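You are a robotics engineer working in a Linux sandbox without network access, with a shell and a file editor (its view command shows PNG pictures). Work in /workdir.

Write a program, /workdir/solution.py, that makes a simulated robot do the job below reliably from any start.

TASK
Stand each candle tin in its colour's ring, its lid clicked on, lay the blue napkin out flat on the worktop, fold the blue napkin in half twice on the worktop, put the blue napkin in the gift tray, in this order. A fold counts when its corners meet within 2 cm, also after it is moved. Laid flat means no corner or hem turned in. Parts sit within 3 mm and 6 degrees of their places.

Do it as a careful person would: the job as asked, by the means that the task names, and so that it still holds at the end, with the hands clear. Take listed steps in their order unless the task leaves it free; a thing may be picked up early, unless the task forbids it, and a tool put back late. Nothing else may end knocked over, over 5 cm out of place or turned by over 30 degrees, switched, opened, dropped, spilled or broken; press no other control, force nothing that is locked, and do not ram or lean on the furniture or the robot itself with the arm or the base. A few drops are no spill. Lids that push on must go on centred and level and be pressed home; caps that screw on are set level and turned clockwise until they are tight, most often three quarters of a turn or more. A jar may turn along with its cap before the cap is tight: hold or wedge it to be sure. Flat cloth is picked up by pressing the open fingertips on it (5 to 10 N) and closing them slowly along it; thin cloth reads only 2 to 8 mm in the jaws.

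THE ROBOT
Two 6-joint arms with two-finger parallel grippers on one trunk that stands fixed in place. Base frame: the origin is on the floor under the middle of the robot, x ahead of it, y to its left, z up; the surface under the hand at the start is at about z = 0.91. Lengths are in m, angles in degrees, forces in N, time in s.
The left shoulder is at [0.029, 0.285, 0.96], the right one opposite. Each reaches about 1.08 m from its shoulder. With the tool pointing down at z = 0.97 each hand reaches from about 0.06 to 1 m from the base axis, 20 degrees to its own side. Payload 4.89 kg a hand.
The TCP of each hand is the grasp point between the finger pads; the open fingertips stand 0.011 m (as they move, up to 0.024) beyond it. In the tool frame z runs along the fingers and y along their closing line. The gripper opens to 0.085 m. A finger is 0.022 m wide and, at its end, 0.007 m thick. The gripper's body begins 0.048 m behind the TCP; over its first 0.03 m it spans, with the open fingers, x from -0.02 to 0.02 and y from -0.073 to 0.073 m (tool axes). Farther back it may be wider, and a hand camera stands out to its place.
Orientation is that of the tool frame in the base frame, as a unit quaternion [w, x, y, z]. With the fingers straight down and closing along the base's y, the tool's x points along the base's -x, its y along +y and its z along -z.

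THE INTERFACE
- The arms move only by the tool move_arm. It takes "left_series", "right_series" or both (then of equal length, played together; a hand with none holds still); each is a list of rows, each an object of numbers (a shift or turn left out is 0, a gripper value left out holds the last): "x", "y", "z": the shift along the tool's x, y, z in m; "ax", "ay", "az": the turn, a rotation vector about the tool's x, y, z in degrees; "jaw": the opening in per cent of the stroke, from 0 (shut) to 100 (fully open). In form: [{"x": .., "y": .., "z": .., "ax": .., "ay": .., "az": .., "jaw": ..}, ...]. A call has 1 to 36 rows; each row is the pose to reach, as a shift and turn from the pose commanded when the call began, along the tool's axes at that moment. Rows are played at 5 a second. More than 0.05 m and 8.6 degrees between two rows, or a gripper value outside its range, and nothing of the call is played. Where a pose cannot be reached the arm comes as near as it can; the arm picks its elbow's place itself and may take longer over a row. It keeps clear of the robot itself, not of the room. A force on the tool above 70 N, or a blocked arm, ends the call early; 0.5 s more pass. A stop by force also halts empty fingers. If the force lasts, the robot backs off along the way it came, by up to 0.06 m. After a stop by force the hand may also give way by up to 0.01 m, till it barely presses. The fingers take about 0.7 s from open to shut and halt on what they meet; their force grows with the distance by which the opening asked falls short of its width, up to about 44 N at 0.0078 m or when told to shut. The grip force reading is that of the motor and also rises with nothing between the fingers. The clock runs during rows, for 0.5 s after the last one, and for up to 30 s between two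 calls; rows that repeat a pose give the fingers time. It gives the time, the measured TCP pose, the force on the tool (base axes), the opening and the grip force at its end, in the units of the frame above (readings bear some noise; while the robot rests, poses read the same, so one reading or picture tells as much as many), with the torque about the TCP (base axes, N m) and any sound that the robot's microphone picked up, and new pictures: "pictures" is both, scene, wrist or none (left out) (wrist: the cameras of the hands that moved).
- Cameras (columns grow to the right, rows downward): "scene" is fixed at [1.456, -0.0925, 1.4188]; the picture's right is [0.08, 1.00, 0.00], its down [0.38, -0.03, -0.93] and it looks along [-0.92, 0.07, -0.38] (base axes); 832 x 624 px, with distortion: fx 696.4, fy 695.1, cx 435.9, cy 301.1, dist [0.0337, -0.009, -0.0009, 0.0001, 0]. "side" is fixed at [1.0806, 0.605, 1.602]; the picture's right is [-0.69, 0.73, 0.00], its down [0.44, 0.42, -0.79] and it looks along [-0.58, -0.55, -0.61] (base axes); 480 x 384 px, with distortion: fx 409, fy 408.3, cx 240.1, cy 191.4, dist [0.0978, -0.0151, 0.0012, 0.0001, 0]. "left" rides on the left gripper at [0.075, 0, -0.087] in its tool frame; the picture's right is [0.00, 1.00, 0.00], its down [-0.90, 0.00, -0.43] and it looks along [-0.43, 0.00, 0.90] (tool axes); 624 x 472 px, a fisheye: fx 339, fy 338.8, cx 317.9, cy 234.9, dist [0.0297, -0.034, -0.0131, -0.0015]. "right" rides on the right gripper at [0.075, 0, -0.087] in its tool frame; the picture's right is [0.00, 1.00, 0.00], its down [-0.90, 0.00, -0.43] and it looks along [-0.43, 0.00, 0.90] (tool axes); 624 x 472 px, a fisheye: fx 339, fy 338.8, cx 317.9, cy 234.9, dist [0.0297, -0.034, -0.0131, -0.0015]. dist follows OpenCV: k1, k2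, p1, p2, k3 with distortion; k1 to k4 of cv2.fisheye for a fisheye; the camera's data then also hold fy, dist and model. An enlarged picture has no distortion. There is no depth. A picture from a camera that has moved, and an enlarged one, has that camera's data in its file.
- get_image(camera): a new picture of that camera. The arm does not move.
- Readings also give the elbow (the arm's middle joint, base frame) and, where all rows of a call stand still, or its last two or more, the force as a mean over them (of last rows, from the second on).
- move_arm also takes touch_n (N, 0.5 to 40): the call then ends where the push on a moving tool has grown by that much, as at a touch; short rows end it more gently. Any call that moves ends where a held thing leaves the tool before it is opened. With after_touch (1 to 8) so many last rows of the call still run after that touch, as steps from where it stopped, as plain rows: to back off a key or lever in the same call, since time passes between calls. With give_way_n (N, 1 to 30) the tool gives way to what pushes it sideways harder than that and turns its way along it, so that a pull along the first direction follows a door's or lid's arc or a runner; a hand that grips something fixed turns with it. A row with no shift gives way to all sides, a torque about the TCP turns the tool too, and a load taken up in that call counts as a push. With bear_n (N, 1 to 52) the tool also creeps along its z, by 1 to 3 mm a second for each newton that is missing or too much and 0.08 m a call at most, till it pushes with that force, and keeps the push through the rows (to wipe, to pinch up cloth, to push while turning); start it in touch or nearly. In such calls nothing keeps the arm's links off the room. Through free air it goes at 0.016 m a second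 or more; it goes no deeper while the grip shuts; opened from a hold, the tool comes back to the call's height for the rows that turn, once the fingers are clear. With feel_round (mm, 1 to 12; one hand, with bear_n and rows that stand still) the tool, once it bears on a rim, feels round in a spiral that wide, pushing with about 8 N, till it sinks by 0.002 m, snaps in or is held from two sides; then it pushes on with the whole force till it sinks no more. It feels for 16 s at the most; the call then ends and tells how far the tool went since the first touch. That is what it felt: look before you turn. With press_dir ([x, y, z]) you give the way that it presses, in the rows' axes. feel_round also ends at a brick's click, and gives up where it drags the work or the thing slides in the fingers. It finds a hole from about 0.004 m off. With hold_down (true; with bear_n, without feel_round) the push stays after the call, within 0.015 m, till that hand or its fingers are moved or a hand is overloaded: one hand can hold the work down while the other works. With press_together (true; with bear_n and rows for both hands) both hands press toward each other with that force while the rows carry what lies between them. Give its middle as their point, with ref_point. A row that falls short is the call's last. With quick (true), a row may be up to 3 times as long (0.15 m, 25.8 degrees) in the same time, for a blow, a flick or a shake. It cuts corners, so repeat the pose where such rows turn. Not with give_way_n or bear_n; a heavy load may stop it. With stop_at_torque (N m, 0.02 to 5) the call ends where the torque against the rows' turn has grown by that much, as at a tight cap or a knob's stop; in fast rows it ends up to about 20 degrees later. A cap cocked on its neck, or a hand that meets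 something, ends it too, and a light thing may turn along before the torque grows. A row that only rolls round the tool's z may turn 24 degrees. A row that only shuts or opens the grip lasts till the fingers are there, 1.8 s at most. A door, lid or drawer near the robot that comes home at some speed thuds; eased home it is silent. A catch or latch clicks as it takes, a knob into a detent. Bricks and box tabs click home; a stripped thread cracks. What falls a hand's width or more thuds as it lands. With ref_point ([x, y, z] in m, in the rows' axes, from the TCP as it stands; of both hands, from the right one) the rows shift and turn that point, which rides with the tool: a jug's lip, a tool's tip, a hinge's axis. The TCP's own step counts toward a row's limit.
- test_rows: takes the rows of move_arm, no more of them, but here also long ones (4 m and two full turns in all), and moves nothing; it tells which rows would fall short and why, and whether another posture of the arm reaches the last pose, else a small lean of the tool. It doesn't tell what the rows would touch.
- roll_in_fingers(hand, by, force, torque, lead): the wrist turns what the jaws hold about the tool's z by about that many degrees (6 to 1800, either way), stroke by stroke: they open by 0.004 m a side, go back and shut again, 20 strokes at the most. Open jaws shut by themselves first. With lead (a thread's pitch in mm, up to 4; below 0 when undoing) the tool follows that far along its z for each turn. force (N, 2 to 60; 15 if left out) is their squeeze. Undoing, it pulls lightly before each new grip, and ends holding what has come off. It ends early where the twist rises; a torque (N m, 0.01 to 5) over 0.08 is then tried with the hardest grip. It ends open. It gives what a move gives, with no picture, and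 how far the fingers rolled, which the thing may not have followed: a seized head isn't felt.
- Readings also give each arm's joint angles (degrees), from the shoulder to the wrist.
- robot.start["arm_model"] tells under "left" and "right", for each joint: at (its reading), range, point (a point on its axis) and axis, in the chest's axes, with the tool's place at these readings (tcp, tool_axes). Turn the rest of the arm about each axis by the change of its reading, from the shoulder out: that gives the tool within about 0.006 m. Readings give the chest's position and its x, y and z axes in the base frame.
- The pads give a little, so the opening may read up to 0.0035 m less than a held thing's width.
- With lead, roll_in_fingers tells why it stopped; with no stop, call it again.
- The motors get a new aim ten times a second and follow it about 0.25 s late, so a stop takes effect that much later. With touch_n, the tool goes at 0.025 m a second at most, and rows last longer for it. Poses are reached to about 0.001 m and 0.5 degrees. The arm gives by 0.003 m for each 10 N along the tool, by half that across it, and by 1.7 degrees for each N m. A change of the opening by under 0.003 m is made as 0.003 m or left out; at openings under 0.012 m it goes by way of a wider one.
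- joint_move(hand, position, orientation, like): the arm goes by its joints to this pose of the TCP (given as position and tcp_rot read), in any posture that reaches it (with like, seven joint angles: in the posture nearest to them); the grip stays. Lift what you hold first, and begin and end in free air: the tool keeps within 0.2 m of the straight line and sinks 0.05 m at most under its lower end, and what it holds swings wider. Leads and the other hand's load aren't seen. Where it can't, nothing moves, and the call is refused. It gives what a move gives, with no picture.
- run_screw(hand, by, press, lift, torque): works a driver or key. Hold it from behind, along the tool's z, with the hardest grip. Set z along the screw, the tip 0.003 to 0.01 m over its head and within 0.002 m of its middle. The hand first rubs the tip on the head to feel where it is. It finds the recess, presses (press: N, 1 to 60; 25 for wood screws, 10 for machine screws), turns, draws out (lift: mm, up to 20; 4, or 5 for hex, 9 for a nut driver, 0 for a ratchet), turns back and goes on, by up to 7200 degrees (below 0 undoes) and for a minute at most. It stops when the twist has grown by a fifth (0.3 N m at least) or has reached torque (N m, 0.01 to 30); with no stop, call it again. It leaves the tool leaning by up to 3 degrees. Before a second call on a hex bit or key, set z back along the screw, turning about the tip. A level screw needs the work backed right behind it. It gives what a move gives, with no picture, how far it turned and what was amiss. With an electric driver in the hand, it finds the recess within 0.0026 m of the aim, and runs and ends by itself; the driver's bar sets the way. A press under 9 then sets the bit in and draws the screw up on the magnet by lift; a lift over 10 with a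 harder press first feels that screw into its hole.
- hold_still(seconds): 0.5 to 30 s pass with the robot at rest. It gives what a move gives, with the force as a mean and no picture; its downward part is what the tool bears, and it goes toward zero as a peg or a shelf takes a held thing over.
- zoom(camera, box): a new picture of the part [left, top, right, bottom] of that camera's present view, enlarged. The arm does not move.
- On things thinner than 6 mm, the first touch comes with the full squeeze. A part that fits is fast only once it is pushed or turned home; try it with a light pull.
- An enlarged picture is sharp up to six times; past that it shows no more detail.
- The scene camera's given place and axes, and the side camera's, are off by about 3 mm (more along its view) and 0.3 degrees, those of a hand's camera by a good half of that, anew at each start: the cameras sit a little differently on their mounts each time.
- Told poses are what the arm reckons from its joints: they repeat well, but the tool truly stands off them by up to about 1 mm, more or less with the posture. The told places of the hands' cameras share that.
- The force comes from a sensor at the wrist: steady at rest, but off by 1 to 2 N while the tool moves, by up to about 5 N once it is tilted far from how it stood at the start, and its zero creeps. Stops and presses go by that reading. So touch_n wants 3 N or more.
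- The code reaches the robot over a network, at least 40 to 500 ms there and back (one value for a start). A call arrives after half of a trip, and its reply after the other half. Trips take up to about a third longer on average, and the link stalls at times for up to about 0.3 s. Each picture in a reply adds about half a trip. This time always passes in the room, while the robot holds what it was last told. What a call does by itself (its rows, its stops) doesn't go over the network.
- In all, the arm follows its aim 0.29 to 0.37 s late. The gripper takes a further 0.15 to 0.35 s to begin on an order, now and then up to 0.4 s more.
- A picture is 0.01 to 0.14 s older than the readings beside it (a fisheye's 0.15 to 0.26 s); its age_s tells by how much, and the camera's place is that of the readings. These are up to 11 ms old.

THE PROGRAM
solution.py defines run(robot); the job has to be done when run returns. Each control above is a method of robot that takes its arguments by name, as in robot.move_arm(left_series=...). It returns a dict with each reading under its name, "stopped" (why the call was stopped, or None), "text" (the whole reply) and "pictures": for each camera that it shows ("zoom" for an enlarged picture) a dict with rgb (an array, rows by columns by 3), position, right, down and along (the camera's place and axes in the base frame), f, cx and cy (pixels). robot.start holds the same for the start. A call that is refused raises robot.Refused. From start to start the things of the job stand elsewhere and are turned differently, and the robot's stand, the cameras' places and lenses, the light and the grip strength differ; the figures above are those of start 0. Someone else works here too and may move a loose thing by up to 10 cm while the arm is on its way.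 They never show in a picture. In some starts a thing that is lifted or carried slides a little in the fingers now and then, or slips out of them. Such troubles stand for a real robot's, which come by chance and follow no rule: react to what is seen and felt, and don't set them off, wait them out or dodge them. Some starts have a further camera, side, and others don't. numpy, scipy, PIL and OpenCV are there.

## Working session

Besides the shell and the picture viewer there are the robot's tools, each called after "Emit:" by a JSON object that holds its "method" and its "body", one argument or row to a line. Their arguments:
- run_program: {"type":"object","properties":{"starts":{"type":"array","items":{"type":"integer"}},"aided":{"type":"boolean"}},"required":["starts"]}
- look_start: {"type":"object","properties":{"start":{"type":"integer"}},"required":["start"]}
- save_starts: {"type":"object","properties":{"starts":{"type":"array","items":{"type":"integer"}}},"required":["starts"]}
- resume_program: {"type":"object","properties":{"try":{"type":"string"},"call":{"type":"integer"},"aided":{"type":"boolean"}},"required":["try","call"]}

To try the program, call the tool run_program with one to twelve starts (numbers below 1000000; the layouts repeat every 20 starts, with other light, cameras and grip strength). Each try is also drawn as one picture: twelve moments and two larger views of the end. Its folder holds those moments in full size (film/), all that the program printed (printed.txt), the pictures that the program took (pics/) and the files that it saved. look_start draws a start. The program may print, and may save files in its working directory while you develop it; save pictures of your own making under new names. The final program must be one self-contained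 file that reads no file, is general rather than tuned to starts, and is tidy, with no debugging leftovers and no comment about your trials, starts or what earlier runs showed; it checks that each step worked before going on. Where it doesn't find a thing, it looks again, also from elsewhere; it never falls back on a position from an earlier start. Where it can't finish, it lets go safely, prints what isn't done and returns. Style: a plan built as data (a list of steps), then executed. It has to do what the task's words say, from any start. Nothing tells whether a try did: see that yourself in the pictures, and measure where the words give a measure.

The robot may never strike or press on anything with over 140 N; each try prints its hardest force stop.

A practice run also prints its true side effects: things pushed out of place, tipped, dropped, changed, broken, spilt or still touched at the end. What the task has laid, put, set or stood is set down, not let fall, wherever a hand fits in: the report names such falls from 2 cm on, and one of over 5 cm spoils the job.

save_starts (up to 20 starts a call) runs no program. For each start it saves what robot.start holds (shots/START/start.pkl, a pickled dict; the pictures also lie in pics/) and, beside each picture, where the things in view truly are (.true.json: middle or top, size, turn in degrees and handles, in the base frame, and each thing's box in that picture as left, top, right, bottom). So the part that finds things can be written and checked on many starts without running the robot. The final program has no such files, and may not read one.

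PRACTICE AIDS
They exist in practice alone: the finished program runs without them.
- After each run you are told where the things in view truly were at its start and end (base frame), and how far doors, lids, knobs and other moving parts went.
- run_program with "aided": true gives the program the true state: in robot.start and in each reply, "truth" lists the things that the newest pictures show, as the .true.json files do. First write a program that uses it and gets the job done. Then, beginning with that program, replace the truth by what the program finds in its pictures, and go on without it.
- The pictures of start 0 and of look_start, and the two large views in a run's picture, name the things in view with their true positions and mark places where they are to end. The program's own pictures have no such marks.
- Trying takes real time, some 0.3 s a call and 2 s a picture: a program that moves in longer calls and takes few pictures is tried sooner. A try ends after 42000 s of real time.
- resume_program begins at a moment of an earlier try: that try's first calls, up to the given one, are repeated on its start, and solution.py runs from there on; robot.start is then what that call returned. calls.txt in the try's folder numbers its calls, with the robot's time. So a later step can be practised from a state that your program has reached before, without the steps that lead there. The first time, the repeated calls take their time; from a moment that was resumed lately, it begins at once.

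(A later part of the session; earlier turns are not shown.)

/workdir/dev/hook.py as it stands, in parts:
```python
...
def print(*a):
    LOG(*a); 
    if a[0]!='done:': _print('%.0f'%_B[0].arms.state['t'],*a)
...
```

```bash
cd /workdir && cat src/f_tins.py src/z_run.py dev/hook.py dev/e9.py mk.sh nap1.sh nap.sh dev/naponly.py
```

```text
# ---------------------------------------------------------------- tins and lids

GRIP_DEPTH = {TIN: 0.018, LID: 0.010}  # how far the fingertips reach down the side

# A round thing in a hand: how far its underside hangs under the TCP, and the hand's splay.
Hold = namedtuple('Hold', 'hand shape hang splay')


def grip_attitude(bench, hand, xy, splays=range(0, 21, 4)):
    """The turn of the hand that leaves the fingers most room beside a thing at xy, and the splay it needs to get there."""
    usual, yaws = (90, range(-40, 131, 10)) if hand == 'left' else (0, range(-90, 91, 10))
    corners = np.array([[x, y] for x in (-0.011, 0.011) for y in (-0.046, 0.046)])
    room = {yaw: min(bench.room(xy[:2] + turned(corners, yaw)).min(), 0.012) for yaw in yaws}
    merit = {(yaw, splay): room[yaw] - splay / 5e3 - abs(yaw - usual) / 1e5 for yaw in yaws for splay in splays
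             if reaches(hand, by_tips(at(xy, SAFE - 0.018), 0.066, yaw, splay=splay))}
    if not merit:
        raise Trouble('it is out of reach')
    return max(merit, key=merit.get)


def holds(arms, hand, shape):
    return abs(arms.width(hand) - 2 * shape.radius + 0.001) < 0.0028


def pick(bench, hand, guess, shape):
    """Grips the round thing whose top is near the guess."""
    arms, opening = bench.arms, 2 * shape.radius + 0.016
    yaw, splay = grip_attitude(bench, hand, guess)
    hover = by_tips(at(guess, SAFE - 0.018), opening, yaw, splay=splay)
    bench.travel(hand, hover, width=opening)
    top = bench.measure(hand, guess, shape, reach=0.012, depth=0.014)
    if top is None or top[2] < TABLE + shape.height - 0.005:
        raise Trouble('it is not where it was seen')
    tips = at(top, top[2] - GRIP_DEPTH[shape] + 0.011 * np.sin(np.radians(splay)))
    goal = by_tips(tips, 2 * shape.radius, yaw, splay=splay)
    arms.go({hand: [raised(goal, SAFE - 0.015), raised(goal, max(top[2], TABLE + TIN.height) + 0.024)]})
    arms.move({hand: goal}, step=0.01, touch_n=5)
    if arms.measured(hand)[2] > goal[2] + 0.004:
        raise Trouble('the fingers met something on the way down')
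    arms.grip([hand], 2 * shape.radius - 0.01, rows=4)
    if not holds(arms, hand, shape):
        raise Trouble('the fingers did not close on it')
    return Hold(hand, shape, arms.measured(hand)[2] - top[2] + shape.height, splay)


def carry(bench, hold, goal):
    """Takes the held thing to the goal, as low as is safe."""
    arms = bench.arms
    start = arms.aim[hold.hand]
    line = np.linspace(start[:2], goal[:2], 30)
    over_napkin = any(np.linalg.norm(line - p, axis=1).min() < 0.06 for p in bench.napkin)
    z = max(TABLE + (0.075 if over_napkin else 0.055) + hold.hang, goal[2])
    arms.go({hold.hand: [raised(start, z), raised(goal, z), goal]}, rest=1)
    if not holds(arms, hold.hand, hold.shape):
        raise Trouble('it slipped out of the fingers')


def let_go(arms, hold):
    arms.grip([hold.hand], 2 * hold.shape.radius + 0.012)
    arms.go({hold.hand: raised(arms.aim[hold.hand], SAFE)})


def set_down(bench, hold, xy):
    yaw, splay = grip_attitude(bench, hold.hand, xy, [hold.splay])
    goal = raised(by_tips(at(xy, TABLE), 2 * hold.shape.radius, yaw, splay=splay), TABLE + hold.hang)
    carry(bench, hold, shifted(goal, z=0.02))
    bench.arms.move({hold.hand: shifted(goal, z=-0.008)}, step=0.005, touch_n=3)
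    let_go(bench.arms, hold)


def meeting_place(bench):
    """A free spot on the worktop that both hands reach, as far toward the tray as may be."""
    spots = np.array([(x, y) for x in np.arange(bench.edge + 0.06, bench.edge + 0.36, 0.015)
                      for y in np.arange(bench.middle - 0.3, bench.middle + 0.25, 0.015)
                      if (y > bench.middle - 0.17 or x < bench.edge + 0.2)
                      and all(reaches(hand, pose((x, y, SAFE)), spare=0.02) for hand in HANDS)])
    return spots[np.argmax(np.minimum(bench.room(spots), 0.065) + 0.02 * spots[:, 1] - 0.01 * spots[:, 0])]


def fetch(bench, shape, wanted):
    """Gets the loose thing that wanted(discs) picks into the left hand, by way of the right hand if need be."""
    disc = wanted(bench.discs) or bench.survey_discs(wanted)
    bench.discs = [other for other in bench.discs if other is not disc]
    top = disc.top(shape)
    if not reaches('left', pose(at(top, SAFE)), spare=0.015):
        hold = pick(bench, 'right', top, shape)
        top = at(meeting_place(bench), TABLE + shape.height)
        set_down(bench, hold, top)
    return pick(bench, 'left', top, shape)


def seat(bench, hold, slot, host, host_top, seated_top):
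    """Lowers the thing in the left hand into or onto its host in the tray, till its top is at seated_top."""
    arms, shape, yaw = bench.arms, hold.shape, 90 + bench.tray_turn
    view = bench.eyes.over('left', bench.slots()[slot], LID_TOP + 0.014 + hold.hang, yaw)
    carry(bench, hold, view)
    for _ in range(3):
        target = bench.measure('left', at(bench.slots()[slot], host_top), host, reach=0.012, depth=0.004)
        if target is None:
            break
        bench.tray = bench.tray + (target[:2] - bench.slots()[slot])
        now = arms.measured('left')
        hinge = attitude(now).apply([0, 1, 0])
        guess = now[:3] + [0, 0, shape.height - hold.hang]
        top, tilt, clarity = fit_circle(bench.eyes.close_up('left', guess), guess, shape, depth=0.012, hinge=hinge)
        if clarity < 0.38:
            break
        goal = pose((0, 0, 0), yaw, -tilt * hinge[:2])
        goal[:3] = at(target, seated_top) - (attitude(goal) * attitude(now).inv()).apply(top - now[:3])
        above = shifted(goal, z=host_top + shape.height - seated_top + 0.004)
        arms.go({'left': [raised(above, view[2]), above]}, step=0.03, rest=1)
        miss = above - arms.measured('left')
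        end = shifted(arms.aim['left'] + miss, z=goal[2] - above[2] - 0.004)
        arms.move({'left': [arms.aim['left'] + miss, end]}, step=0.003, touch_n=4)
        LOG('touch', np.round(miss[:3], 4), round(tilt, 1), np.round(arms.measured('left') - goal, 4))
        if arms.measured('left')[2] > goal[2] + 0.005:
            arms.bear('left', 8, feel_round=3)
            LOG('felt', np.round(arms.measured('left') - goal, 4))
        if arms.measured('left')[2] < goal[2] + 0.005:
            return
        arms.go({'left': [raised(arms.aim['left'], view[2]), view]}, rest=1)
    set_down(bench, hold, meeting_place(bench))
    bench.survey_tray()
    raise Trouble('it did not go into its place')


def check_seated(bench, slot, shape, z):
    """Looks down on the slot, where the thing's top should be at height z; gives that top."""
    xy = bench.slots()[slot]
    bench.travel('left', bench.eyes.over('left', xy, SAFE, 90 + bench.tray_turn))
    top = bench.measure('left', at(xy, z), shape, depth=0.014)
    LOG('seated', None if top is None else np.round(top - at(xy, z), 4))
    if top is None or abs(top[2] - z) > 0.006 or apart(top, xy) > 0.005:
        raise Trouble('it does not sit in its place')
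    return top


def stand_tin(bench, colour):
    def wanted(discs):
        if colour != 'pink':
            return next((d for d in discs if colour_of(d.shade) == colour), None)
        pinkness = {d.shade @ [1, 0.6]: d for d in discs if colour_of(d.shade) == 'pale'}
        return pinkness[max(pinkness)] if pinkness and (len(pinkness) > 4 or max(pinkness) > 0.08) else None

    slot = bench.ring_colours.index(colour)
    hold = fetch(bench, TIN, wanted)
    seat(bench, hold, slot, RING, RING_TOP, TIN_TOP)
    let_go(bench.arms, hold)
    check_seated(bench, slot, TIN, TIN_TOP)
    bench.filled[slot] = True


def close_tin(bench, colour):
    """Sets a lid on the tin and presses it, first in the grip and then with the fingertips, till it is heard to click."""
    arms, slot = bench.arms, bench.ring_colours.index(colour)
    hold = fetch(bench, LID, lambda discs: max(discs, key=lambda d: d.seen[1], default=None))
    clicks = arms.clicks
    seat(bench, hold, slot, TIN, TIN_TOP, LID_TOP)
    arms.bear('left', 15)
    let_go(arms, hold)
    top = check_seated(bench, slot, LID, LID_TOP)
    press = pose(at(top, LID_TOP + fingertips(0) + 0.006), 90 + bench.tray_turn)
    arms.go({'left': [raised(press, SAFE - 0.02), press]}, width=0.0, rest=1)
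    for force in (10, 25, 40, 52):
        if force < 30 or arms.clicks == clicks:
            arms.bear('left', force)
            LOG('press', force, np.round(arms.measured('left')[2] - fingertips(0), 4), arms.clicks - clicks)
    arms.go({'left': raised(arms.aim['left'], SAFE)}, width=0.06)
    if arms.clicks == clicks:
        raise Trouble('it did not click')


# ---------------------------------------------------------------- the plan

Step = namedtuple('Step', 'outcome action arguments tries')
LAY_FLAT = Step('the napkin laid out flat', lay_flat, (), 12)
PLAN = [
    Step('the gift tray found', get_bearings, (), 3),
    Step('the right camera calibrated', calibrate_right, (), 3),
    *(Step(f'the {colour} tin stood in its ring', stand_tin, (colour,), 5) for colour in COLOURS),
    *(Step(f'the lid clicked onto the {colour} tin', close_tin, (colour,), 5) for colour in COLOURS),
    LAY_FLAT,
    Step('the napkin folded once', fold_once, (), 9),
    Step('the napkin folded twice', fold_again, (), 7),
    Step('the napkin put in the tray', put_in_tray, (), 7),
]


def recover(bench):
    """Lets go of whatever is held, lifts the hands clear and forgets where the loose things were."""
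    arms = bench.arms
    holding = [hand for hand in HANDS if holds_cloth(arms, hand)]
    if any(arms.aim[hand][2] > TABLE + 0.05 for hand in holding):
        lay_down(bench, holding)
    for hand in HANDS:
        arms.grip([hand], min(arms.width(hand) + 0.02, STROKE))
    for hand in HANDS:
        if arms.aim[hand][2] < SAFE - 0.025:
            arms.move({hand: within_reach(hand, raised(arms.aim[hand], SAFE))})
    bench.discs, bench.cloth = [], None


def run(robot):
    bench, number, tried = Bench(robot), 0, [0] * len(PLAN)
    while number < len(PLAN) and tried[number] < PLAN[number].tries:
        step = PLAN[number]
        tried[number] += 1
        try:
            step.action(bench, *step.arguments)
            print('done:', step.outcome)
            number += 1
        except Trouble as trouble:
            print(f'trouble with "{step.outcome}": {trouble}')
            recover(bench)
            if isinstance(trouble, Rumpled):
                number = PLAN.index(LAY_FLAT)
    for step in PLAN[number:]:
        print('NOT DONE:', step.outcome)

# ---- dev harness
import time as _time, pickle as _pickle
_T0=_time.time(); _B=[None]; _N=[0]
def LOG(*a):
    open('log.txt','a').write(' '.join(str(x) for x in ('%.0f'%_B[0].arms.state['t'],)+a)+'\n')
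_print=print
def print(*a):
    LOG(*a); 
    if a[0]!='done:': _print('%.0f'%_B[0].arms.state['t'],*a)
_init=Bench.__init__
def _i(s,r): _B[0]=s; _init(s,r)
_TRUTH=[None]
Bench.__init__=_i
_play=Arms._play
def _p(s,paths,options):
    r=_play(s,paths,options)
    extra=[l for l in r['text'].split('\n') if not l.startswith(('left','right','t:','chest')) and 'as much as was asked' not in l and l.strip()]
    if extra: LOG('  TEXT',list(paths),{k:v for k,v in options.items()},' | '.join(extra)[:260])
    for h,p in paths.items():
        d=s.measured(h)-p[-1][0]
        if not r['stopped'] and 'bear_n' not in options and np.linalg.norm(d[:3])>0.004: LOG('  SHORT',h,np.round(p[-1][0],3),np.round(d,3),s.force(h))
    return r
Arms._play=_p
_corr=Eyes._corrected
def _c(s,hand,pic):
    pic=_corr(s,hand,pic); _N[0]+=1
    _pickle.dump({k:v for k,v in pic.items() if k!='rgb'}|dict(hand=hand,t=s.arms.state['t'],png=cv2.imencode('.png',pic['rgb'])[1]),open('q%03d.pkl'%_N[0],'wb')); return pic
Eyes._corrected=_c
_fit=fit_circle
def fit_circle(pic,guess,shape,**k):
    r=_fit(pic,guess,shape,**k); LOG('  fit q%d'%_N[0],{TIN:'tin',LID:'lid',RING:'ring'}[shape],np.round(r[0],4),np.round((r[0]-guess)*1000,1),round(r[1],1),round(r[2],2)); return r
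_fd=find_discs
def find_discs(*a):
    D=_fd(*a); LOG('  discs q%d'%_N[0],' '.join('%s(%.2f,%.2f)%.2f[%.2f,%.2f]'%(colour_of(d.shade),*d.seen[:2],d.score,*d.shade) for d in D)); return D
_run=run
def run(robot):
    _run(robot); b=_B[0]; LOG('cal',b.eyes.error,'edge',b.edge,'tray',b.tray,b.tray_turn,'real',round(_time.time()-_T0))

def _pic(s,hand):
    r=s.robot.get_image(camera=hand); n=[t for t in r.get('truth',[]) if t['name']=='blue napkin']; _TRUTH[0]=n[0] if n else None
    return s._corrected(hand,r['pictures'][hand])
Eyes.picture=_pic
def LOGCLOTH(c):
    N=_TRUTH[0]; step=[f.function for f in __import__('inspect').stack(0) if f.function in ('lay_flat','fold_once','fold_again','put_in_tray')]
    LOG('CLOTH q%d'%_N[0],step[:1],'sides',np.round(c.sides*1000).astype(int),'bulge %.0f area %.3f turn %.0f blunt %.0f'%(c.bulge*1000,c.area/NAPKIN**2,c.turn,c.blunt.max()*1000),np.round(c.corners*1000).astype(int).tolist())
    if N:
        C=np.array(N['own_corners']); D=np.linalg.norm(C[:,None]-C[None],axis=-1)
        LOG('  TRUE',np.round(C*1000).astype(int).tolist(),'open',N['lies_open'],'top',N['top_z'],'d',np.round(np.sort(D[np.triu_indices(4,1)])*1000).astype(int))
    im=np.ascontiguousarray(c.view.rgb[::-1,::-1,::-1].astype(np.uint8)); px=lambda p: tuple(int(a) for a in (len(im)-1-c.view.pixel(p))[::-1])
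    for k in c.corners: cv2.circle(im,px(k),2,(0,0,255),-1)
    for k in (N['own_corners'] if N else []): cv2.circle(im,px(k[:2]),2,(0,255,0),-1)
    cv2.imwrite('c%03d_%s.jpg'%(_N[0],step[0] if step else ''),im[100:-100,100:-100] if len(im)>500 else im)
def SNAP(name,point,half=0.2):
    robot=_B[0].arms.robot; W,H=832,624; p=_SCENE
    d=point-p['position']; uv=np.array([p['f']*(d@p['right'])/(d@p['along'])+p['cx'],p['f']*(d@p['down'])/(d@p['along'])+p['cy']]); r=half*p['f']/np.linalg.norm(d)
    u=np.clip(uv[0],r,W-r); v=np.clip(uv[1],r,H-r)
    cv2.imwrite('s%03d_%s.jpg'%(_N[0],name),robot.zoom(camera='scene',box=[int(a) for a in (u-r,v-r,u+r,v+r)])['pictures']['zoom']['rgb'][:,:,::-1])
def WRIST(name,h):
    cv2.imwrite('w%03d_%s.jpg'%(_N[0],name),(255*(_B[0].arms.robot.get_image(camera=h)['pictures'][h]['rgb'][60:420,130:500,::-1]/255.)**0.7).astype(np.uint8))
_run2=run
def run(robot):
    global _SCENE
    _SCENE=Eyes._as_arrays((robot.start['pictures'].get('scene') or robot.get_image(camera='scene')['pictures']['scene']))
    _run2(robot)
V={}
def FAIL(what,b):
    if V.get('fail')==what:
        V['fail']='done'
        if what=='drop': b.arms.grip(['right'],.03); b.arms.grip(['right'],0,rows=4)
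        else: raise Rumpled('forced')
SVS=dict(A=dict(x=.03,y=.02,yaw=90,w=.026,ws=[None]*2,n=7,step=.01),B=dict(x=.03,y=.025,yaw=90,w=0.,ws=[None]*2,n=7,step=.01),C=dict(x=.02,y=.035,yaw=0,w=.026,ws=[None]*2,n=7,step=.01),D=dict(x=.045,y=.025,yaw=90,w=.034,ws=[.034,.034,.028,.022,.018,.018],n=7,step=.01),O=dict(x=.017,y=.017,yaw=90,w=0.,ws=[None]*2,n=3.5,step=.01))
SV=dict(SVS['A'])

def attempt(name,f,*a):
    try: return f(*a)
    except Trouble as t: LOG('trouble',name,t); recover(_B[0])
def make_ears(b,ks,ms,flip):
    def lay_flat():
        c=b.cloth or look_at_napkin(b); b.cloth=None; arms=b.arms; spots={}; outs={}
        for hand,k in zip(HANDS,ks):
            out=outs[hand]=unit(c.corners[k]-c.centre)
            spots[hand]=(c.corners[k]-.016*out,(heading(out)+90)%180-90-90*SIDE[hand])
        try: pinch(b,spots,.034)
        except Trouble: pass
        arms.move({h:shifted(arms.aim[h],*(-m*outs[h]/2),.008) for h,m in zip(HANDS,ms)},step=.01)
        arms.move({h:shifted(arms.aim[h],*(-m*outs[h]/2),-.004) for h,m in zip(HANDS,ms)},step=.01)
        arms.grip(HANDS,.016); arms.move({h:shifted(arms.aim[h],z=.03) for h in HANDS})
        arms.move({h:by_tips(at(c.corners[k]-(.03+m/2)*outs[h],TABLE+.035),0,spots[h][1]) for h,k,m in zip(HANDS,ks,ms)},width=0.,rest=2)
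        if V['press']:
            arms.move({h:shifted(arms.aim[h],*(-.005*outs[h]),-.028) for h in HANDS},step=.01,touch_n=8)
            arms.play({h:[(arms.aim[h],None)]*3 for h in HANDS},bear_n=10)
        lift_off(arms,HANDS)
        if flip: b.hem_faces=(1,0); shake_out(b,look_at_napkin(b))
    LOG('EARS',ks,ms,flip,V['press']); attempt('ears',lay_flat); b.wiped=[]; b.cloth=None
def run(robot):
    b=Bench(robot); attempt('b',get_bearings,b); attempt('c',calibrate_right,b)
    rng=np.random.default_rng(int(abs(robot.start['pictures']['left']['f'])*1000))
    attempt('flat',lay_flat,b)
    for ks,flip in (((3,2),False),((0,1),bool(rng.integers(3)))):
        V['press']=bool(rng.integers(2))
        make_ears(b,ks,rng.permutation([.004,.022]),flip); attempt('flat',lay_flat,b)
    LOG('cal ',' edge',b.edge,'real',round(_time.time()-_T0))
cat src/[a-g]_*.py src/z_run.py dev/hook.py $@ > solution.py && python -c "import solution"
# nap1.sh RUN START : napkin log of one start
grep -v 'done:\|cal \|  fit\|discs\|seated\|touch \|press \|snap' runs/$1_start$2/log.txt | awk -v pat="${3:-lay_flat}" '$0~pat{f=1} f' | sed -e 's/TRUE .*open/TRUE/' -e 's/ blunt \([0-9]*\) .*/ blunt \1/' -e 's/CLOTH //' -e 's/array//g' -e 's/np.float64//g' -e 's/\([0-9]\.[0-9][0-9][0-9][0-9]\)[0-9]*/\1/g' -e 's/, \[[-0-9., ]*\])/)/g' -e "s/\['\([a-z_]*\)'\]/\1/" -e 's/ d \[.*\]$/&/' | cut -c1-${4:-150} | awk '/TRUE/{$1="";printf "%s",$0;next}{printf "%s%s",(NR>1?"\n":""),$0}END{print ""}'
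# nap.sh RUN : short napkin report per start
for d in runs/$1_start*; do echo "== ${d#*start}"; grep -v 'done:\|cal \|  fit\|discs\|held\|{.off\| hem \|near end' $d/log.txt | awk -v pat="${2:-fold_once}" '$0~pat{f=1} f' | sed -e 's/TRUE .*open/TRUE/' -e 's/ blunt \([0-9]*\) .*/ blunt \1/' -e 's/CLOTH //' | cut -c1-${3:-170} | awk '/TRUE/{$1="";printf "%s",$0;next}{printf "%s%s",(NR>1?"\n":""),$0}END{print ""}'; done

LAY_FLAT=LAY_FLAT._replace(tries=3)
PLAN=PLAN[:2]+[LAY_FLAT]+[s._replace(tries=2) for s in PLAN[-3:]]
_rec=recover
def recover(b):
    _rec(b)
    if isinstance(__import__('sys').exc_info()[1],Rumpled): PLAN[:]=[s._replace(tries=0) for s in PLAN]; globals()['LAY_FLAT']=PLAN[2]

KEYS={0:(.613,.075),1:(.651,.013),2:(.568,-.054),3:(.674,.08),4:(.761,.003),5:(.721,-.024),6:(.716,-.011),7:(.624,.022),8:(.727,.007),9:(.621,-.003),10:(.56,.049),11:(.518,-.104),12:(.707,-.093),13:(.601,-.052),14:(.594,-.102),15:(.684,-.038),16:(.621,.135),17:(.576,.012),18:(.61,.111),19:(.697,-.095)}
_run3=run
def run(robot):
    c=np.array([t for t in robot.start['truth'] if t['name']=='blue napkin'][0]['centre'][:2]); k=min(KEYS,key=lambda k:np.linalg.norm(c-KEYS[k]))
    V.update(off={0:0,2:0,8:0,3:.02,5:.02,9:.02,11:.02}.get(k,.035)); _run3(robot); LOG(V)
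```

```bash
cd /workdir && cat grid.py dev/ed.py; for s in 211 215; do echo == $s; grep -A1 'CLOTH' runs/021_start$s/log.txt | grep -v '^--' | sed -e 's/CLOTH //' | cut -c1-200 | head -14; done
```

```text
# grid.py RUN START size cols q... : dev cloth pictures by number
import sys,glob,cv2,numpy as np
run,s,size,cols=sys.argv[1],sys.argv[2],int(sys.argv[3]),int(sys.argv[4]); T=[]
for q in sys.argv[5:]:
    st=s
    if ':' in q: st,q=q.split(':')
    f=glob.glob(f'runs/{run}_start{st}/c{int(q):03d}_*.jpg')[0]; im=cv2.resize(cv2.imread(f),(size,size),interpolation=cv2.INTER_AREA)
    cv2.putText(im,f'{st}:{q}',(3,14),0,.5,(0,255,255),1); T.append(im)
while len(T)%cols: T.append(T[0]*0)
cv2.imwrite('v/t.jpg',np.vstack([np.hstack(T[i:i+cols]) for i in range(0,len(T),cols)]))
def sub(path, *pairs):
    s=open(path).read()
    for a,b in pairs:
        assert s.count(a)==1,(path,a,s.count(a))
        s=s.replace(a,b)
    open(path,'w').write(s)
def between(path, start, end, new):
    s=open(path).read(); i=s.index(start); j=s.index(end,i) if end else len(s)
    open(path,'w').write(s[:i]+new+s[j:])
== 211
435 q51 ['lay_flat'] sides [162 182 122 180] bulge 42 area 0.296 turn -9 blunt 13 [[406, -2], [418, -164], [600, -158], [583, -37]]
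435   TRUE [[544, -44, 911], [589, -129, 911], [486, -196, 911], [417, 0, 911]] open 0.35 top 0.962 d [ 96 123 134 163 208 215]
465 q52 ['lay_flat'] sides [183 141 119 201] bulge 53 area 0.323 turn 25 blunt 9 [[383, -67], [482, -221], [604, -150], [581, -33]]
465   TRUE [[545, -44, 911], [588, -127, 911], [478, -218, 911], [421, 1, 911]] open 0.37 top 0.961 d [ 93 132 143 186 210 226]
510 q53 ['lay_flat'] sides [ 51 201 121 204] bulge 34 area 0.206 turn -3 blunt 19 [[427, -55], [447, -102], [646, -130], [626, -11]]
510   TRUE [[652, -66, 911], [644, -51, 911], [455, -105, 911], [642, -47, 911]] open 0.25 top 0.96 d [  4  17  21 196 197 201]
551 q54 ['lay_flat'] sides [172 188 196 214] bulge 26 area 0.463 turn -9 blunt 10 [[410, 4], [389, -167], [570, -218], [622, -29]]
551   TRUE [[464, -123, 912], [429, -53, 911], [619, -25, 911], [583, -223, 936]] open 0.49 top 0.95 d [ 78 157 183 192 203 231]
555 q55 ['lay_flat'] sides [174 189 197 213] bulge 25 area 0.465 turn -9 blunt 10 [[412, 3], [388, -168], [570, -219], [623, -29]]
555   TRUE [[464, -123, 912], [429, -53, 911], [619, -25, 911], [583, -223, 936]] open 0.49 top 0.95 d [ 78 157 183 192 203 231]
587 q56 ['lay_flat'] sides [239 219 165 253] bulge 20 area 0.592 turn 2 blunt 14 [[354, 47], [357, -192], [574, -157], [603, 5]]
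587   TRUE [[513, -98, 911], [589, -5, 911], [337, 52, 877], [348, -203, 849]] open 0.66 top 0.933 d [120 205 234 257 261 318]
602 q57 ['lay_flat'] sides [259 290 175 287] bulge 12 area 0.753 turn -6 blunt 11 [[379, 45], [360, -213], [646, -165], [664, 9]]
602   TRUE [[583, -97, 911], [650, -1, 911], [380, 47, 923], [363, -210, 929]] open 0.76 top 0.934 d [117 248 249 258 274 355]
== 215
440 q52 ['lay_flat'] sides [169 181  99 194] bulge 37 area 0.256 turn -18 blunt 22 [[597, 72], [573, -95], [754, -107], [773, -10]]
440   TRUE [[714, -6, 911], [756, -84, 911], [629, -104, 910], [597, 58, 911]] open 0.3 top 0.965 d [ 89 129 130 133 165 213]
474 q53 ['lay_flat'] sides [276 180 284 289] bulge 31 area 0.839 turn -10 blunt 17 [[550, 110], [540, -167], [718, -197], [835, 61]]
474   TRUE [[841, 69, 911], [731, -197, 911], [546, -135, 911], [567, 80, 911]] open 0.87 top 0.931 d [195 216 274 288 322 359]
478 q54 ['lay_flat'] sides [276 179 284 290] bulge 31 area 0.841 turn -10 blunt 17 [[549, 109], [540, -166], [716, -196], [835, 62]]
478   TRUE [[841, 69, 911], [731, -197, 911], [546, -135, 911], [567, 80, 911]] open 0.87 top 0.931 d [195 216 274 288 322 359]
508 q55 ['lay_flat'] sides [291 138 282 208] bulge 11 area 0.587 turn -15 blunt 15 [[509, 84], [510, -207], [644, -242], [711, 33]]
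508   TRUE [[498, 113, 847], [501, -164, 765], [644, -239, 914], [694, 12, 925]] open 0.64 top 0.925 d [220 234 256 289 306 387]
510 q56 ['lay_flat'] sides [295 139 278 224] bulge 12 area 0.596 turn -15 blunt 16 [[497, 88], [508, -206], [643, -239], [713, 30]]
510   TRUE [[498, 113, 847], [501, -164, 765], [644, -239, 914], [694, 12, 925]] open 0.64 top 0.925 d [220 234 256 289 306 387]
524 q57 ['lay_flat'] sides [300 204 279 294] bulge 17 area 0.799 turn -14 blunt 16 [[486, 103], [506, -197], [705, -240], [770, 31]]
524   TRUE [[492, 109, 908], [500, -173, 825], [706, -242, 911], [754, 15, 927]] open 0.86 top 0.927 d [234 262 279 294 332 411]
540 q58 ['lay_flat'] sides [283 286 282 276] bulge 8 area 0.946 turn 2 blunt 12 [[533, 36], [542, -247], [828, -240], [809, 42]]
540   TRUE [[529, 45, 917], [538, -249, 912], [828, -239, 911], [803, 20, 926]] open 0.98 top 0.926 d [261 275 290 294 378 412]
```

```bash
cd /workdir && for s in 211 215; do echo == $s; grep -A1 'CLOTH' runs/021_start$s/log.txt | grep -v '^--' | sed -e 's/CLOTH //' -e 's/ \[\[[-0-9, ]*\], \[[-0-9, ]*\], \[[-0-9, ]*\], \[[-0-9, ]*\]\]$//' -e 's/ d \[.*//' | cut -c1-130 | tail -8; done; ls runs/021_start211/c0* | tail -3;  ls runs/021_start215/c0* | tail -3
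```

```text
== 211
947 q76 ['lay_flat'] sides [114 304 290 311] bulge 16 area 0.611 turn 1 blunt 27
947   TRUE [[621, -265, 911], [621, 14, 911], [349, 24, 919], [441, -87, 919]] open 0.67 top 0.938
962 q77 ['lay_flat'] sides [ 78 345 297 270] bulge 14 area 0.597 turn 9 blunt 19
962   TRUE [[687, -262, 911], [633, 12, 911], [364, -17, 918], [474, -116, 919]] open 0.66 top 0.934
995 q78 ['lay_flat'] sides [279 221 283 220] bulge 13 area 0.754 turn 1 blunt 16
995   TRUE [[349, -232, 854], [337, 47, 856], [584, 69, 911], [577, -194, 919]] open 0.82 top 0.925
1010 q79 ['lay_flat'] sides [286 280 287 265] bulge 12 area 0.912 turn 4 blunt 15
1010   TRUE [[381, -243, 914], [367, 42, 920], [655, 70, 911], [657, -194, 920]] open 0.99 top 0.925
== 215
986 q86 ['lay_flat'] sides [287 290 288 283] bulge 11 area 0.972 turn 2 blunt 15
986   TRUE [[516, 95, 915], [529, -192, 921], [819, -189, 911], [791, 76, 928]] open 1.0 top 0.928
990 q87 ['lay_flat'] sides [287 291 287 281] bulge 10 area 0.976 turn 2 blunt 13
990   TRUE [[516, 95, 915], [529, -192, 921], [819, -189, 911], [791, 76, 928]] open 1.0 top 0.928
1024 q88 ['lay_flat'] sides [287 264 287 261] bulge 12 area 0.876 turn -0 blunt 16
1024   TRUE [[499, 109, 881], [491, -176, 879], [764, -187, 911], [746, 77, 926]] open 0.91 top 0.926
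1040 q89 ['lay_flat'] sides [288 290 287 282] bulge 10 area 0.971 turn 2 blunt 14
1040   TRUE [[517, 93, 914], [535, -195, 921], [824, -186, 911], [792, 78, 928]] open 1.0 top 0.928
runs/021_start211/c077_lay_flat.jpg
runs/021_start211/c078_lay_flat.jpg
runs/021_start211/c079_lay_flat.jpg
runs/021_start215/c087_lay_flat.jpg
runs/021_start215/c088_lay_flat.jpg
runs/021_start215/c089_lay_flat.jpg
```

```bash
cd /workdir && python3 grid.py 021 215 400 3 58 86 89 211:79 211:75 211:71
```

```text
(no output)
```

View /workdir/v/t.jpg

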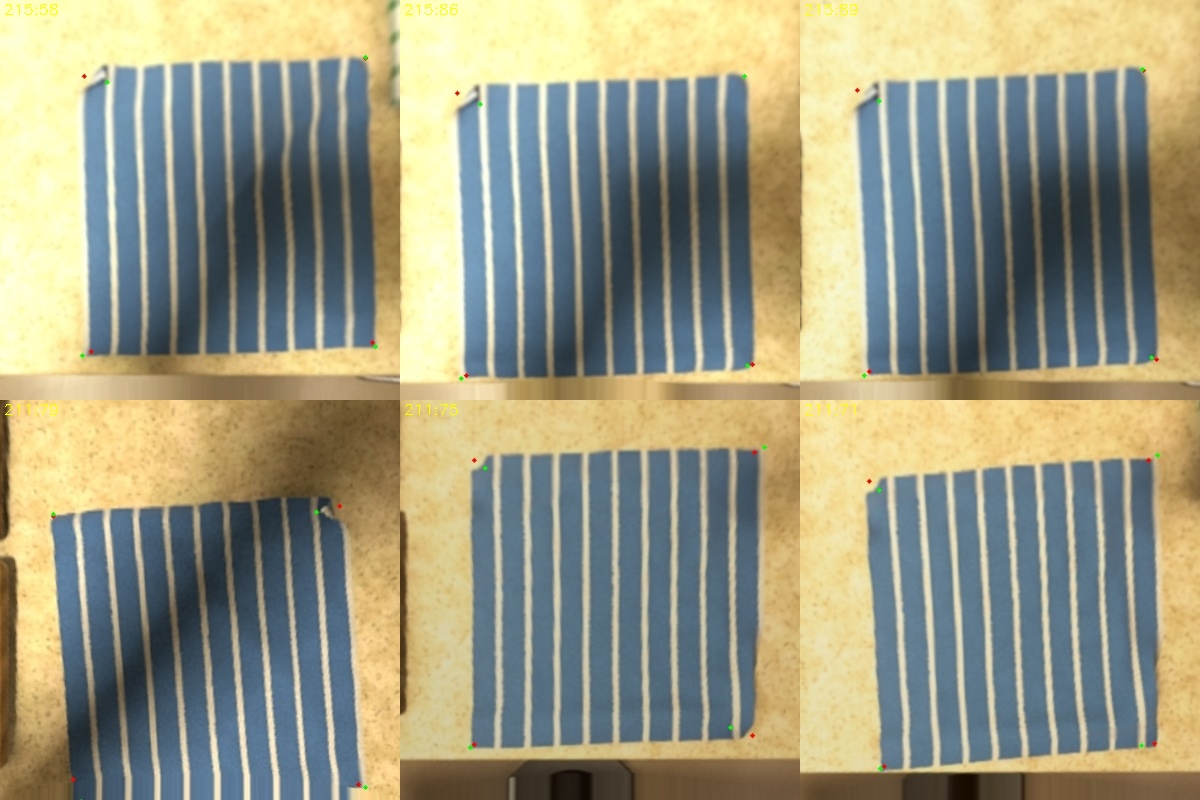

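```bash
cd /workdir && cat > dev/t_fold1.py <<'EOF'
import sys,glob,re,numpy as np,ast
for run in sys.argv[1:]:
  for f in sorted(glob.glob(f'runs/{run}_start*/log.txt')):
    L=open(f).read().split('\n'); out=[]; flat=None
    for i,l in enumerate(L):
        if 'CLOTH' in l and i+1<len(L) and 'TRUE' in L[i+1]:
            C=np.array(ast.literal_eval(re.search(r'TRUE (\[\[.*\]\])',L[i+1]).group(1)))
            if 'lay_flat' in l: flat=C
            if 'fold_once' in l:
                D=np.linalg.norm(C[:,None]-C[None],axis=-1); P=sorted([(D[a,b],a,b) for a in range(4) for b in range(a)])[:2]
                P=sorted(P,key=lambda p:C[p[1],0])
                out.append(' '.join('%s%2.0f(dx%3d dy%3d z%d/%d)'%(n,d,*(C[a]-C[b])[:2],C[a,2]-910,C[b,2]-910) for n,(d,a,b) in zip(('near','far'),P))+' flat z'+str((flat[:,2]-910).tolist()))
    print(f.split('/')[1],' || '.join(out[:2]))
EOF
python3 dev/t_fold1.py 019 021; ./nap1.sh 021 210 fold_once 230 | head -24
```

```text
019_start100 near11(dx -4 dy  2 z-5/5) far 4(dx -2 dy  3 z6/8) flat z[1, 1, 1, 2]
019_start103 near 8(dx -5 dy  3 z-4/1) far 5(dx -1 dy  4 z6/8) flat z[1, 1, 1, 1]
019_start105 near 9(dx -5 dy  6 z-4/0) far 5(dx -3 dy  4 z2/4) flat z[1, 1, 1, 1]
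019_start108 near12(dx -2 dy  3 z-18/-7) far 7(dx -5 dy  4 z3/5) flat z[1, 6, 1, 1]
019_start109 near 7(dx  2 dy  6 z-3/0) far 6(dx -2 dy  5 z3/6) flat z[2, 1, 1, -3]
019_start111 near18(dx -4 dy  3 z-3/14) far 5(dx -4 dy  2 z5/7) flat z[1, 9, 1, 1]
019_start113 near10(dx-10 dy -2 z1/3) far29(dx -5 dy-26 z13/1) flat z[12, -1, 1, 11]
019_start119 near10(dx -1 dy  0 z1/11) far 3(dx -1 dy  3 z4/5) flat z[1, 9, 1, -5]
021_start201 near16(dx -3 dy  3 z-8/7) far 4(dx -3 dy  3 z1/2) flat z[1, 4, 8, 1]
021_start204 near17(dx -4 dy -1 z-4/13) far 5(dx -3 dy  4 z1/2) flat z[1, 11, 1, 1]
021_start206 near 9(dx -4 dy  7 z-2/1) far 3(dx -2 dy  2 z5/6) flat z[1, 1, 1, 5]
021_start208 near 9(dx -8 dy  3 z0/3) far 6(dx -5 dy  3 z4/5) flat z[1, 1, 1, 1]
021_start210 near21(dx  7 dy-20 z11/10) far 6(dx  5 dy  3 z3/3) flat z[1, 10, -14, 1] || near27(dx 22 dy 15 z1/0) far16(dx 16 dy  0 z1/2) flat z[1, 1, 17, 13]
021_start211 
021_start212 near 6(dx -3 dy  4 z-4/0) far 5(dx  2 dy  4 z11/12) flat z[1, 1, 1, 1]
021_start214 near20(dx -4 dy  2 z-7/12) far12(dx-12 dy -1 z1/1) flat z[1, 11, 7, -1]
021_start215 
021_start216 near11(dx-10 dy  4 z8/8) far 4(dx -3 dy  3 z3/4) flat z[1, 2, 1, 1]
021_start217 near 8(dx -6 dy  3 z-3/2) far16(dx -6 dy 15 z18/18) flat z[1, 1, 1, 1]
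021_start218 near11(dx -6 dy  8 z-4/1) far 2(dx -1 dy  2 z3/4) flat z[1, 1, 1, 1]
591 q59 fold_once sides [143 283 142 282] bulge 5 area 0.471 turn 1 blunt 6 TRUE 0.5 top 0.929 d [ 6 21 285 290 293 298]
591 near end [0.0166 0.0169] True
591 near end [0.0166 0.0169] True
615 held [(0.0024, 8.8), (0.0024, 5.9)]
619 held [(0.0024, 9.4), (0.0024, 6.0)]
625 held [(0.0024, 9.1), (0.0024, 6.1)]
629 base [-0.0086  0.0369] -8.2 -0.1
633 held [(0.0024, 8.5), (0.0024, 5.5)]
636   SHORT left [   0.364    0.159    0.973 -105.002  -22.595  -56.36 ] [ 0.032 -0.005 -0.036 -0.088  0.002 -0.312] [ 1.8 -2.3 -0.6]
636   SHORT right [ 3.4900e-01  5.0000e-02  9.7300e-01  8.8888e+01  6.0660e+00 -6.0417e+01] [ 0.025 -0.003 -0.036 -0.298 -0.269 -0.241] [-1.8  1.3  1.1]
636 trouble with "the napkin folded twice": the arm did not get there
649 q61 fold_again sides [144 131 141 142] bulge 5 area 0.236 turn -2 blunt 3 TRUE 0.26 top 0.928 d [ 5 8 12 17 21 25]
652 q62 fold_again sides [143 139 140 145] bulge 4 area 0.243 turn -3 blunt 3 TRUE 0.26 top 0.928 d [ 5 8 12 17 21 25]
652 near end [0.159  0.1738] False
652 trouble with "the napkin folded twice": it does not lie neatly folded at the edge
657 q63 lay_flat sides [143 133 140 143] bulge 5 area 0.237 turn -2 blunt 3 TRUE 0.26 top 0.928 d [ 5 8 12 17 21 25]
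659 q64 lay_flat sides [144 139 139 145] bulge 4 area 0.243 turn -3 blunt 4 TRUE 0.26 top 0.928 d [ 5 8 12 17 21 25]
675 q65 lay_flat sides [143 140 139 145] bulge 4 area 0.243 turn -3 blunt 3 TRUE 0.27 top 0.926 d [ 6 9 12 17 20 26]
675 hem {'left': (([0.4730, 0.0395]), -5.5802), 'right': (([0.5872, 0.0317]), 177.1928)}
696 held [(0.0019, 33.6), (0.0019, 33.7)]
702 held [(0.0019, 33.6), (0.0019, 33.8)]
703 held [(0.0019, 34.5), (0.0019, 33.5)]
703 half 0.0559
708 held [(0.0019, 33.7), (0.0019, 34.1)]
```

```bash
cd /workdir && cat > dev/t_curl.py <<'EOF'
import sys,glob,re,numpy as np,ast
# curl of the corners (near left, near right, far right, far left) in flat states
for run in sys.argv[1:]:
  for f in sorted(glob.glob(f'runs/{run}_start*/log.txt')):
    L=open(f).read().split('\n'); out=[]
    for i,l in enumerate(L):
        if 'CLOTH' in l and 'lay_flat' in l and i+1<len(L) and 'TRUE' in L[i+1]:
            C=np.array(ast.literal_eval(re.search(r'TRUE (\[\[.*\]\])',L[i+1]).group(1)))
            o=float(re.search(r'open ([\d.]+)',L[i+1]).group(1)); b=int(re.search(r'blunt (\d+)',l).group(1))
            if o>.97 and C[:,2].min()>905:
                k=np.argmax((C[:,:2]-C[:,:2].mean(0))@np.array([[-1,1],[-1,-1],[1,-1],[1,1]]).T,axis=0)
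                out.append('%s b%d'%(','.join(map(str,C[k,2]-910)),b))
    print(f.split('/')[1][4:],' | '.join(out[:6]))
EOF
python3 dev/t_curl.py 021 022
```

```text
start201 1,8,4,1 b3
start204 1,1,11,1 b4
start206 5,1,1,1 b2
start208 1,1,1,1 b4
start210 
start211 4,1,1,1 b13 | 4,1,1,1 b11 | 10,4,10,1 b15
start212 1,1,1,1 b3
start214 -1,7,11,1 b5
start215 7,2,1,16 b12 | 7,2,1,16 b13 | 7,2,1,16 b14 | 6,4,1,13 b15 | 6,4,1,13 b16 | 8,6,1,12 b16
start216 
start217 1,1,1,1 b2
start218 1,1,1,1 b3
start203 1,1,1,1 b4 | 1,1,1,1 b3 | 1,1,1,1 b2 | 1,1,1,1 b3 | 1,1,1,1 b2 | 1,1,1,1 b2
start208 1,1,1,1 b4 | 1,1,1,1 b3 | 1,1,4,1 b4 | 1,1,1,1 b3 | 1,1,1,1 b3 | 1,1,1,1 b3
start209 2,1,1,2 b3 | 2,1,1,2 b2 | 2,1,1,2 b3 | 1,1,1,1 b2 | 1,1,1,1 b2 | 1,1,1,1 b2
start210 1,5,9,1 b3 | 1,1,10,1 b2 | 1,1,9,1 b2 | 1,1,10,1 b2 | 1,1,10,1 b2 | 1,1,10,1 b2
start211 1,1,3,1 b3 | 1,1,2,1 b3 | 1,1,1,1 b2 | 1,1,1,1 b2 | 1,1,1,1 b1 | 1,1,1,1 b2
start213 1,8,5,1 b2 | 1,6,4,1 b1 | 1,7,5,1 b3 | 1,7,5,1 b3 | 1,7,5,1 b3
start215 1,6,1,1 b4 | 10,3,1,1 b3 | 11,2,1,1 b2 | 9,2,1,1 b2 | 9,2,1,1 b2 | 9,2,1,1 b3
start219 1,1,14,1 b3 | 1,1,14,1 b3 | 1,1,13,1 b3 | 1,1,14,1 b3 | 1,1,14,1 b3 | 1,1,14,1 b3
```

```bash
cd /workdir && ls runs/021_start204 | grep -v '^q\|^c0' ; grep -h trouble runs/021_start*/log.txt runs/009_start*/log.txt | grep -v napkin | cut -c1-120; tail -5 runs/021_start204/calls.txt | cut -c1-200
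```

```text
calls.txt
film
film.png
log.txt
pics
printed.txt
solution.py
52 trouble with "the teal tin stood in its ring": the fingers did not close on it
125 trouble with "the purple tin stood in its ring": the fingers met something on the way down
199 trouble with "the lid clicked onto the teal tin": the fingers met something on the way down
216 trouble with "the lid clicked onto the teal tin": the fingers did not close on it
69 trouble with "the teal tin stood in its ring": the fingers did not close on it
236 trouble with "the lid clicked onto the teal tin": it is not where it was seen
132 trouble with "the purple tin stood in its ring": the fingers did not close on it
306 trouble with "the lid clicked onto the purple tin": the fingers did not close on it
326 trouble with "the lid clicked onto the purple tin": stopped in row 10 (right hand): the held thing left the tool
46 trouble with "the teal tin stood in its ring": the arm did not get there
50 trouble with "the teal tin stood in its ring": the fingers did not close on it
133 trouble with "the orange tin stood in its ring": it is not where it was seen
255 trouble with "the lid clicked onto the teal tin": the fingers met something on the way down
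55 trouble with "the teal tin stood in its ring": stopped in row 5 (left hand): the held thing left the tool
317 trouble with "the lid clicked onto the purple tin": stopped in row 9 (right hand): the held thing left the tool
92 trouble with "the orange tin stood in its ring": the fingers did not close on it
346 trouble with "the lid clicked onto the purple tin": stopped in row 14 (right hand): the held thing left the tool
287 620.4 s move_arm
288 623.0 s move_arm
289 626.9 s move_arm
290 630.8 s move_arm
291 631.0 s get_image
```

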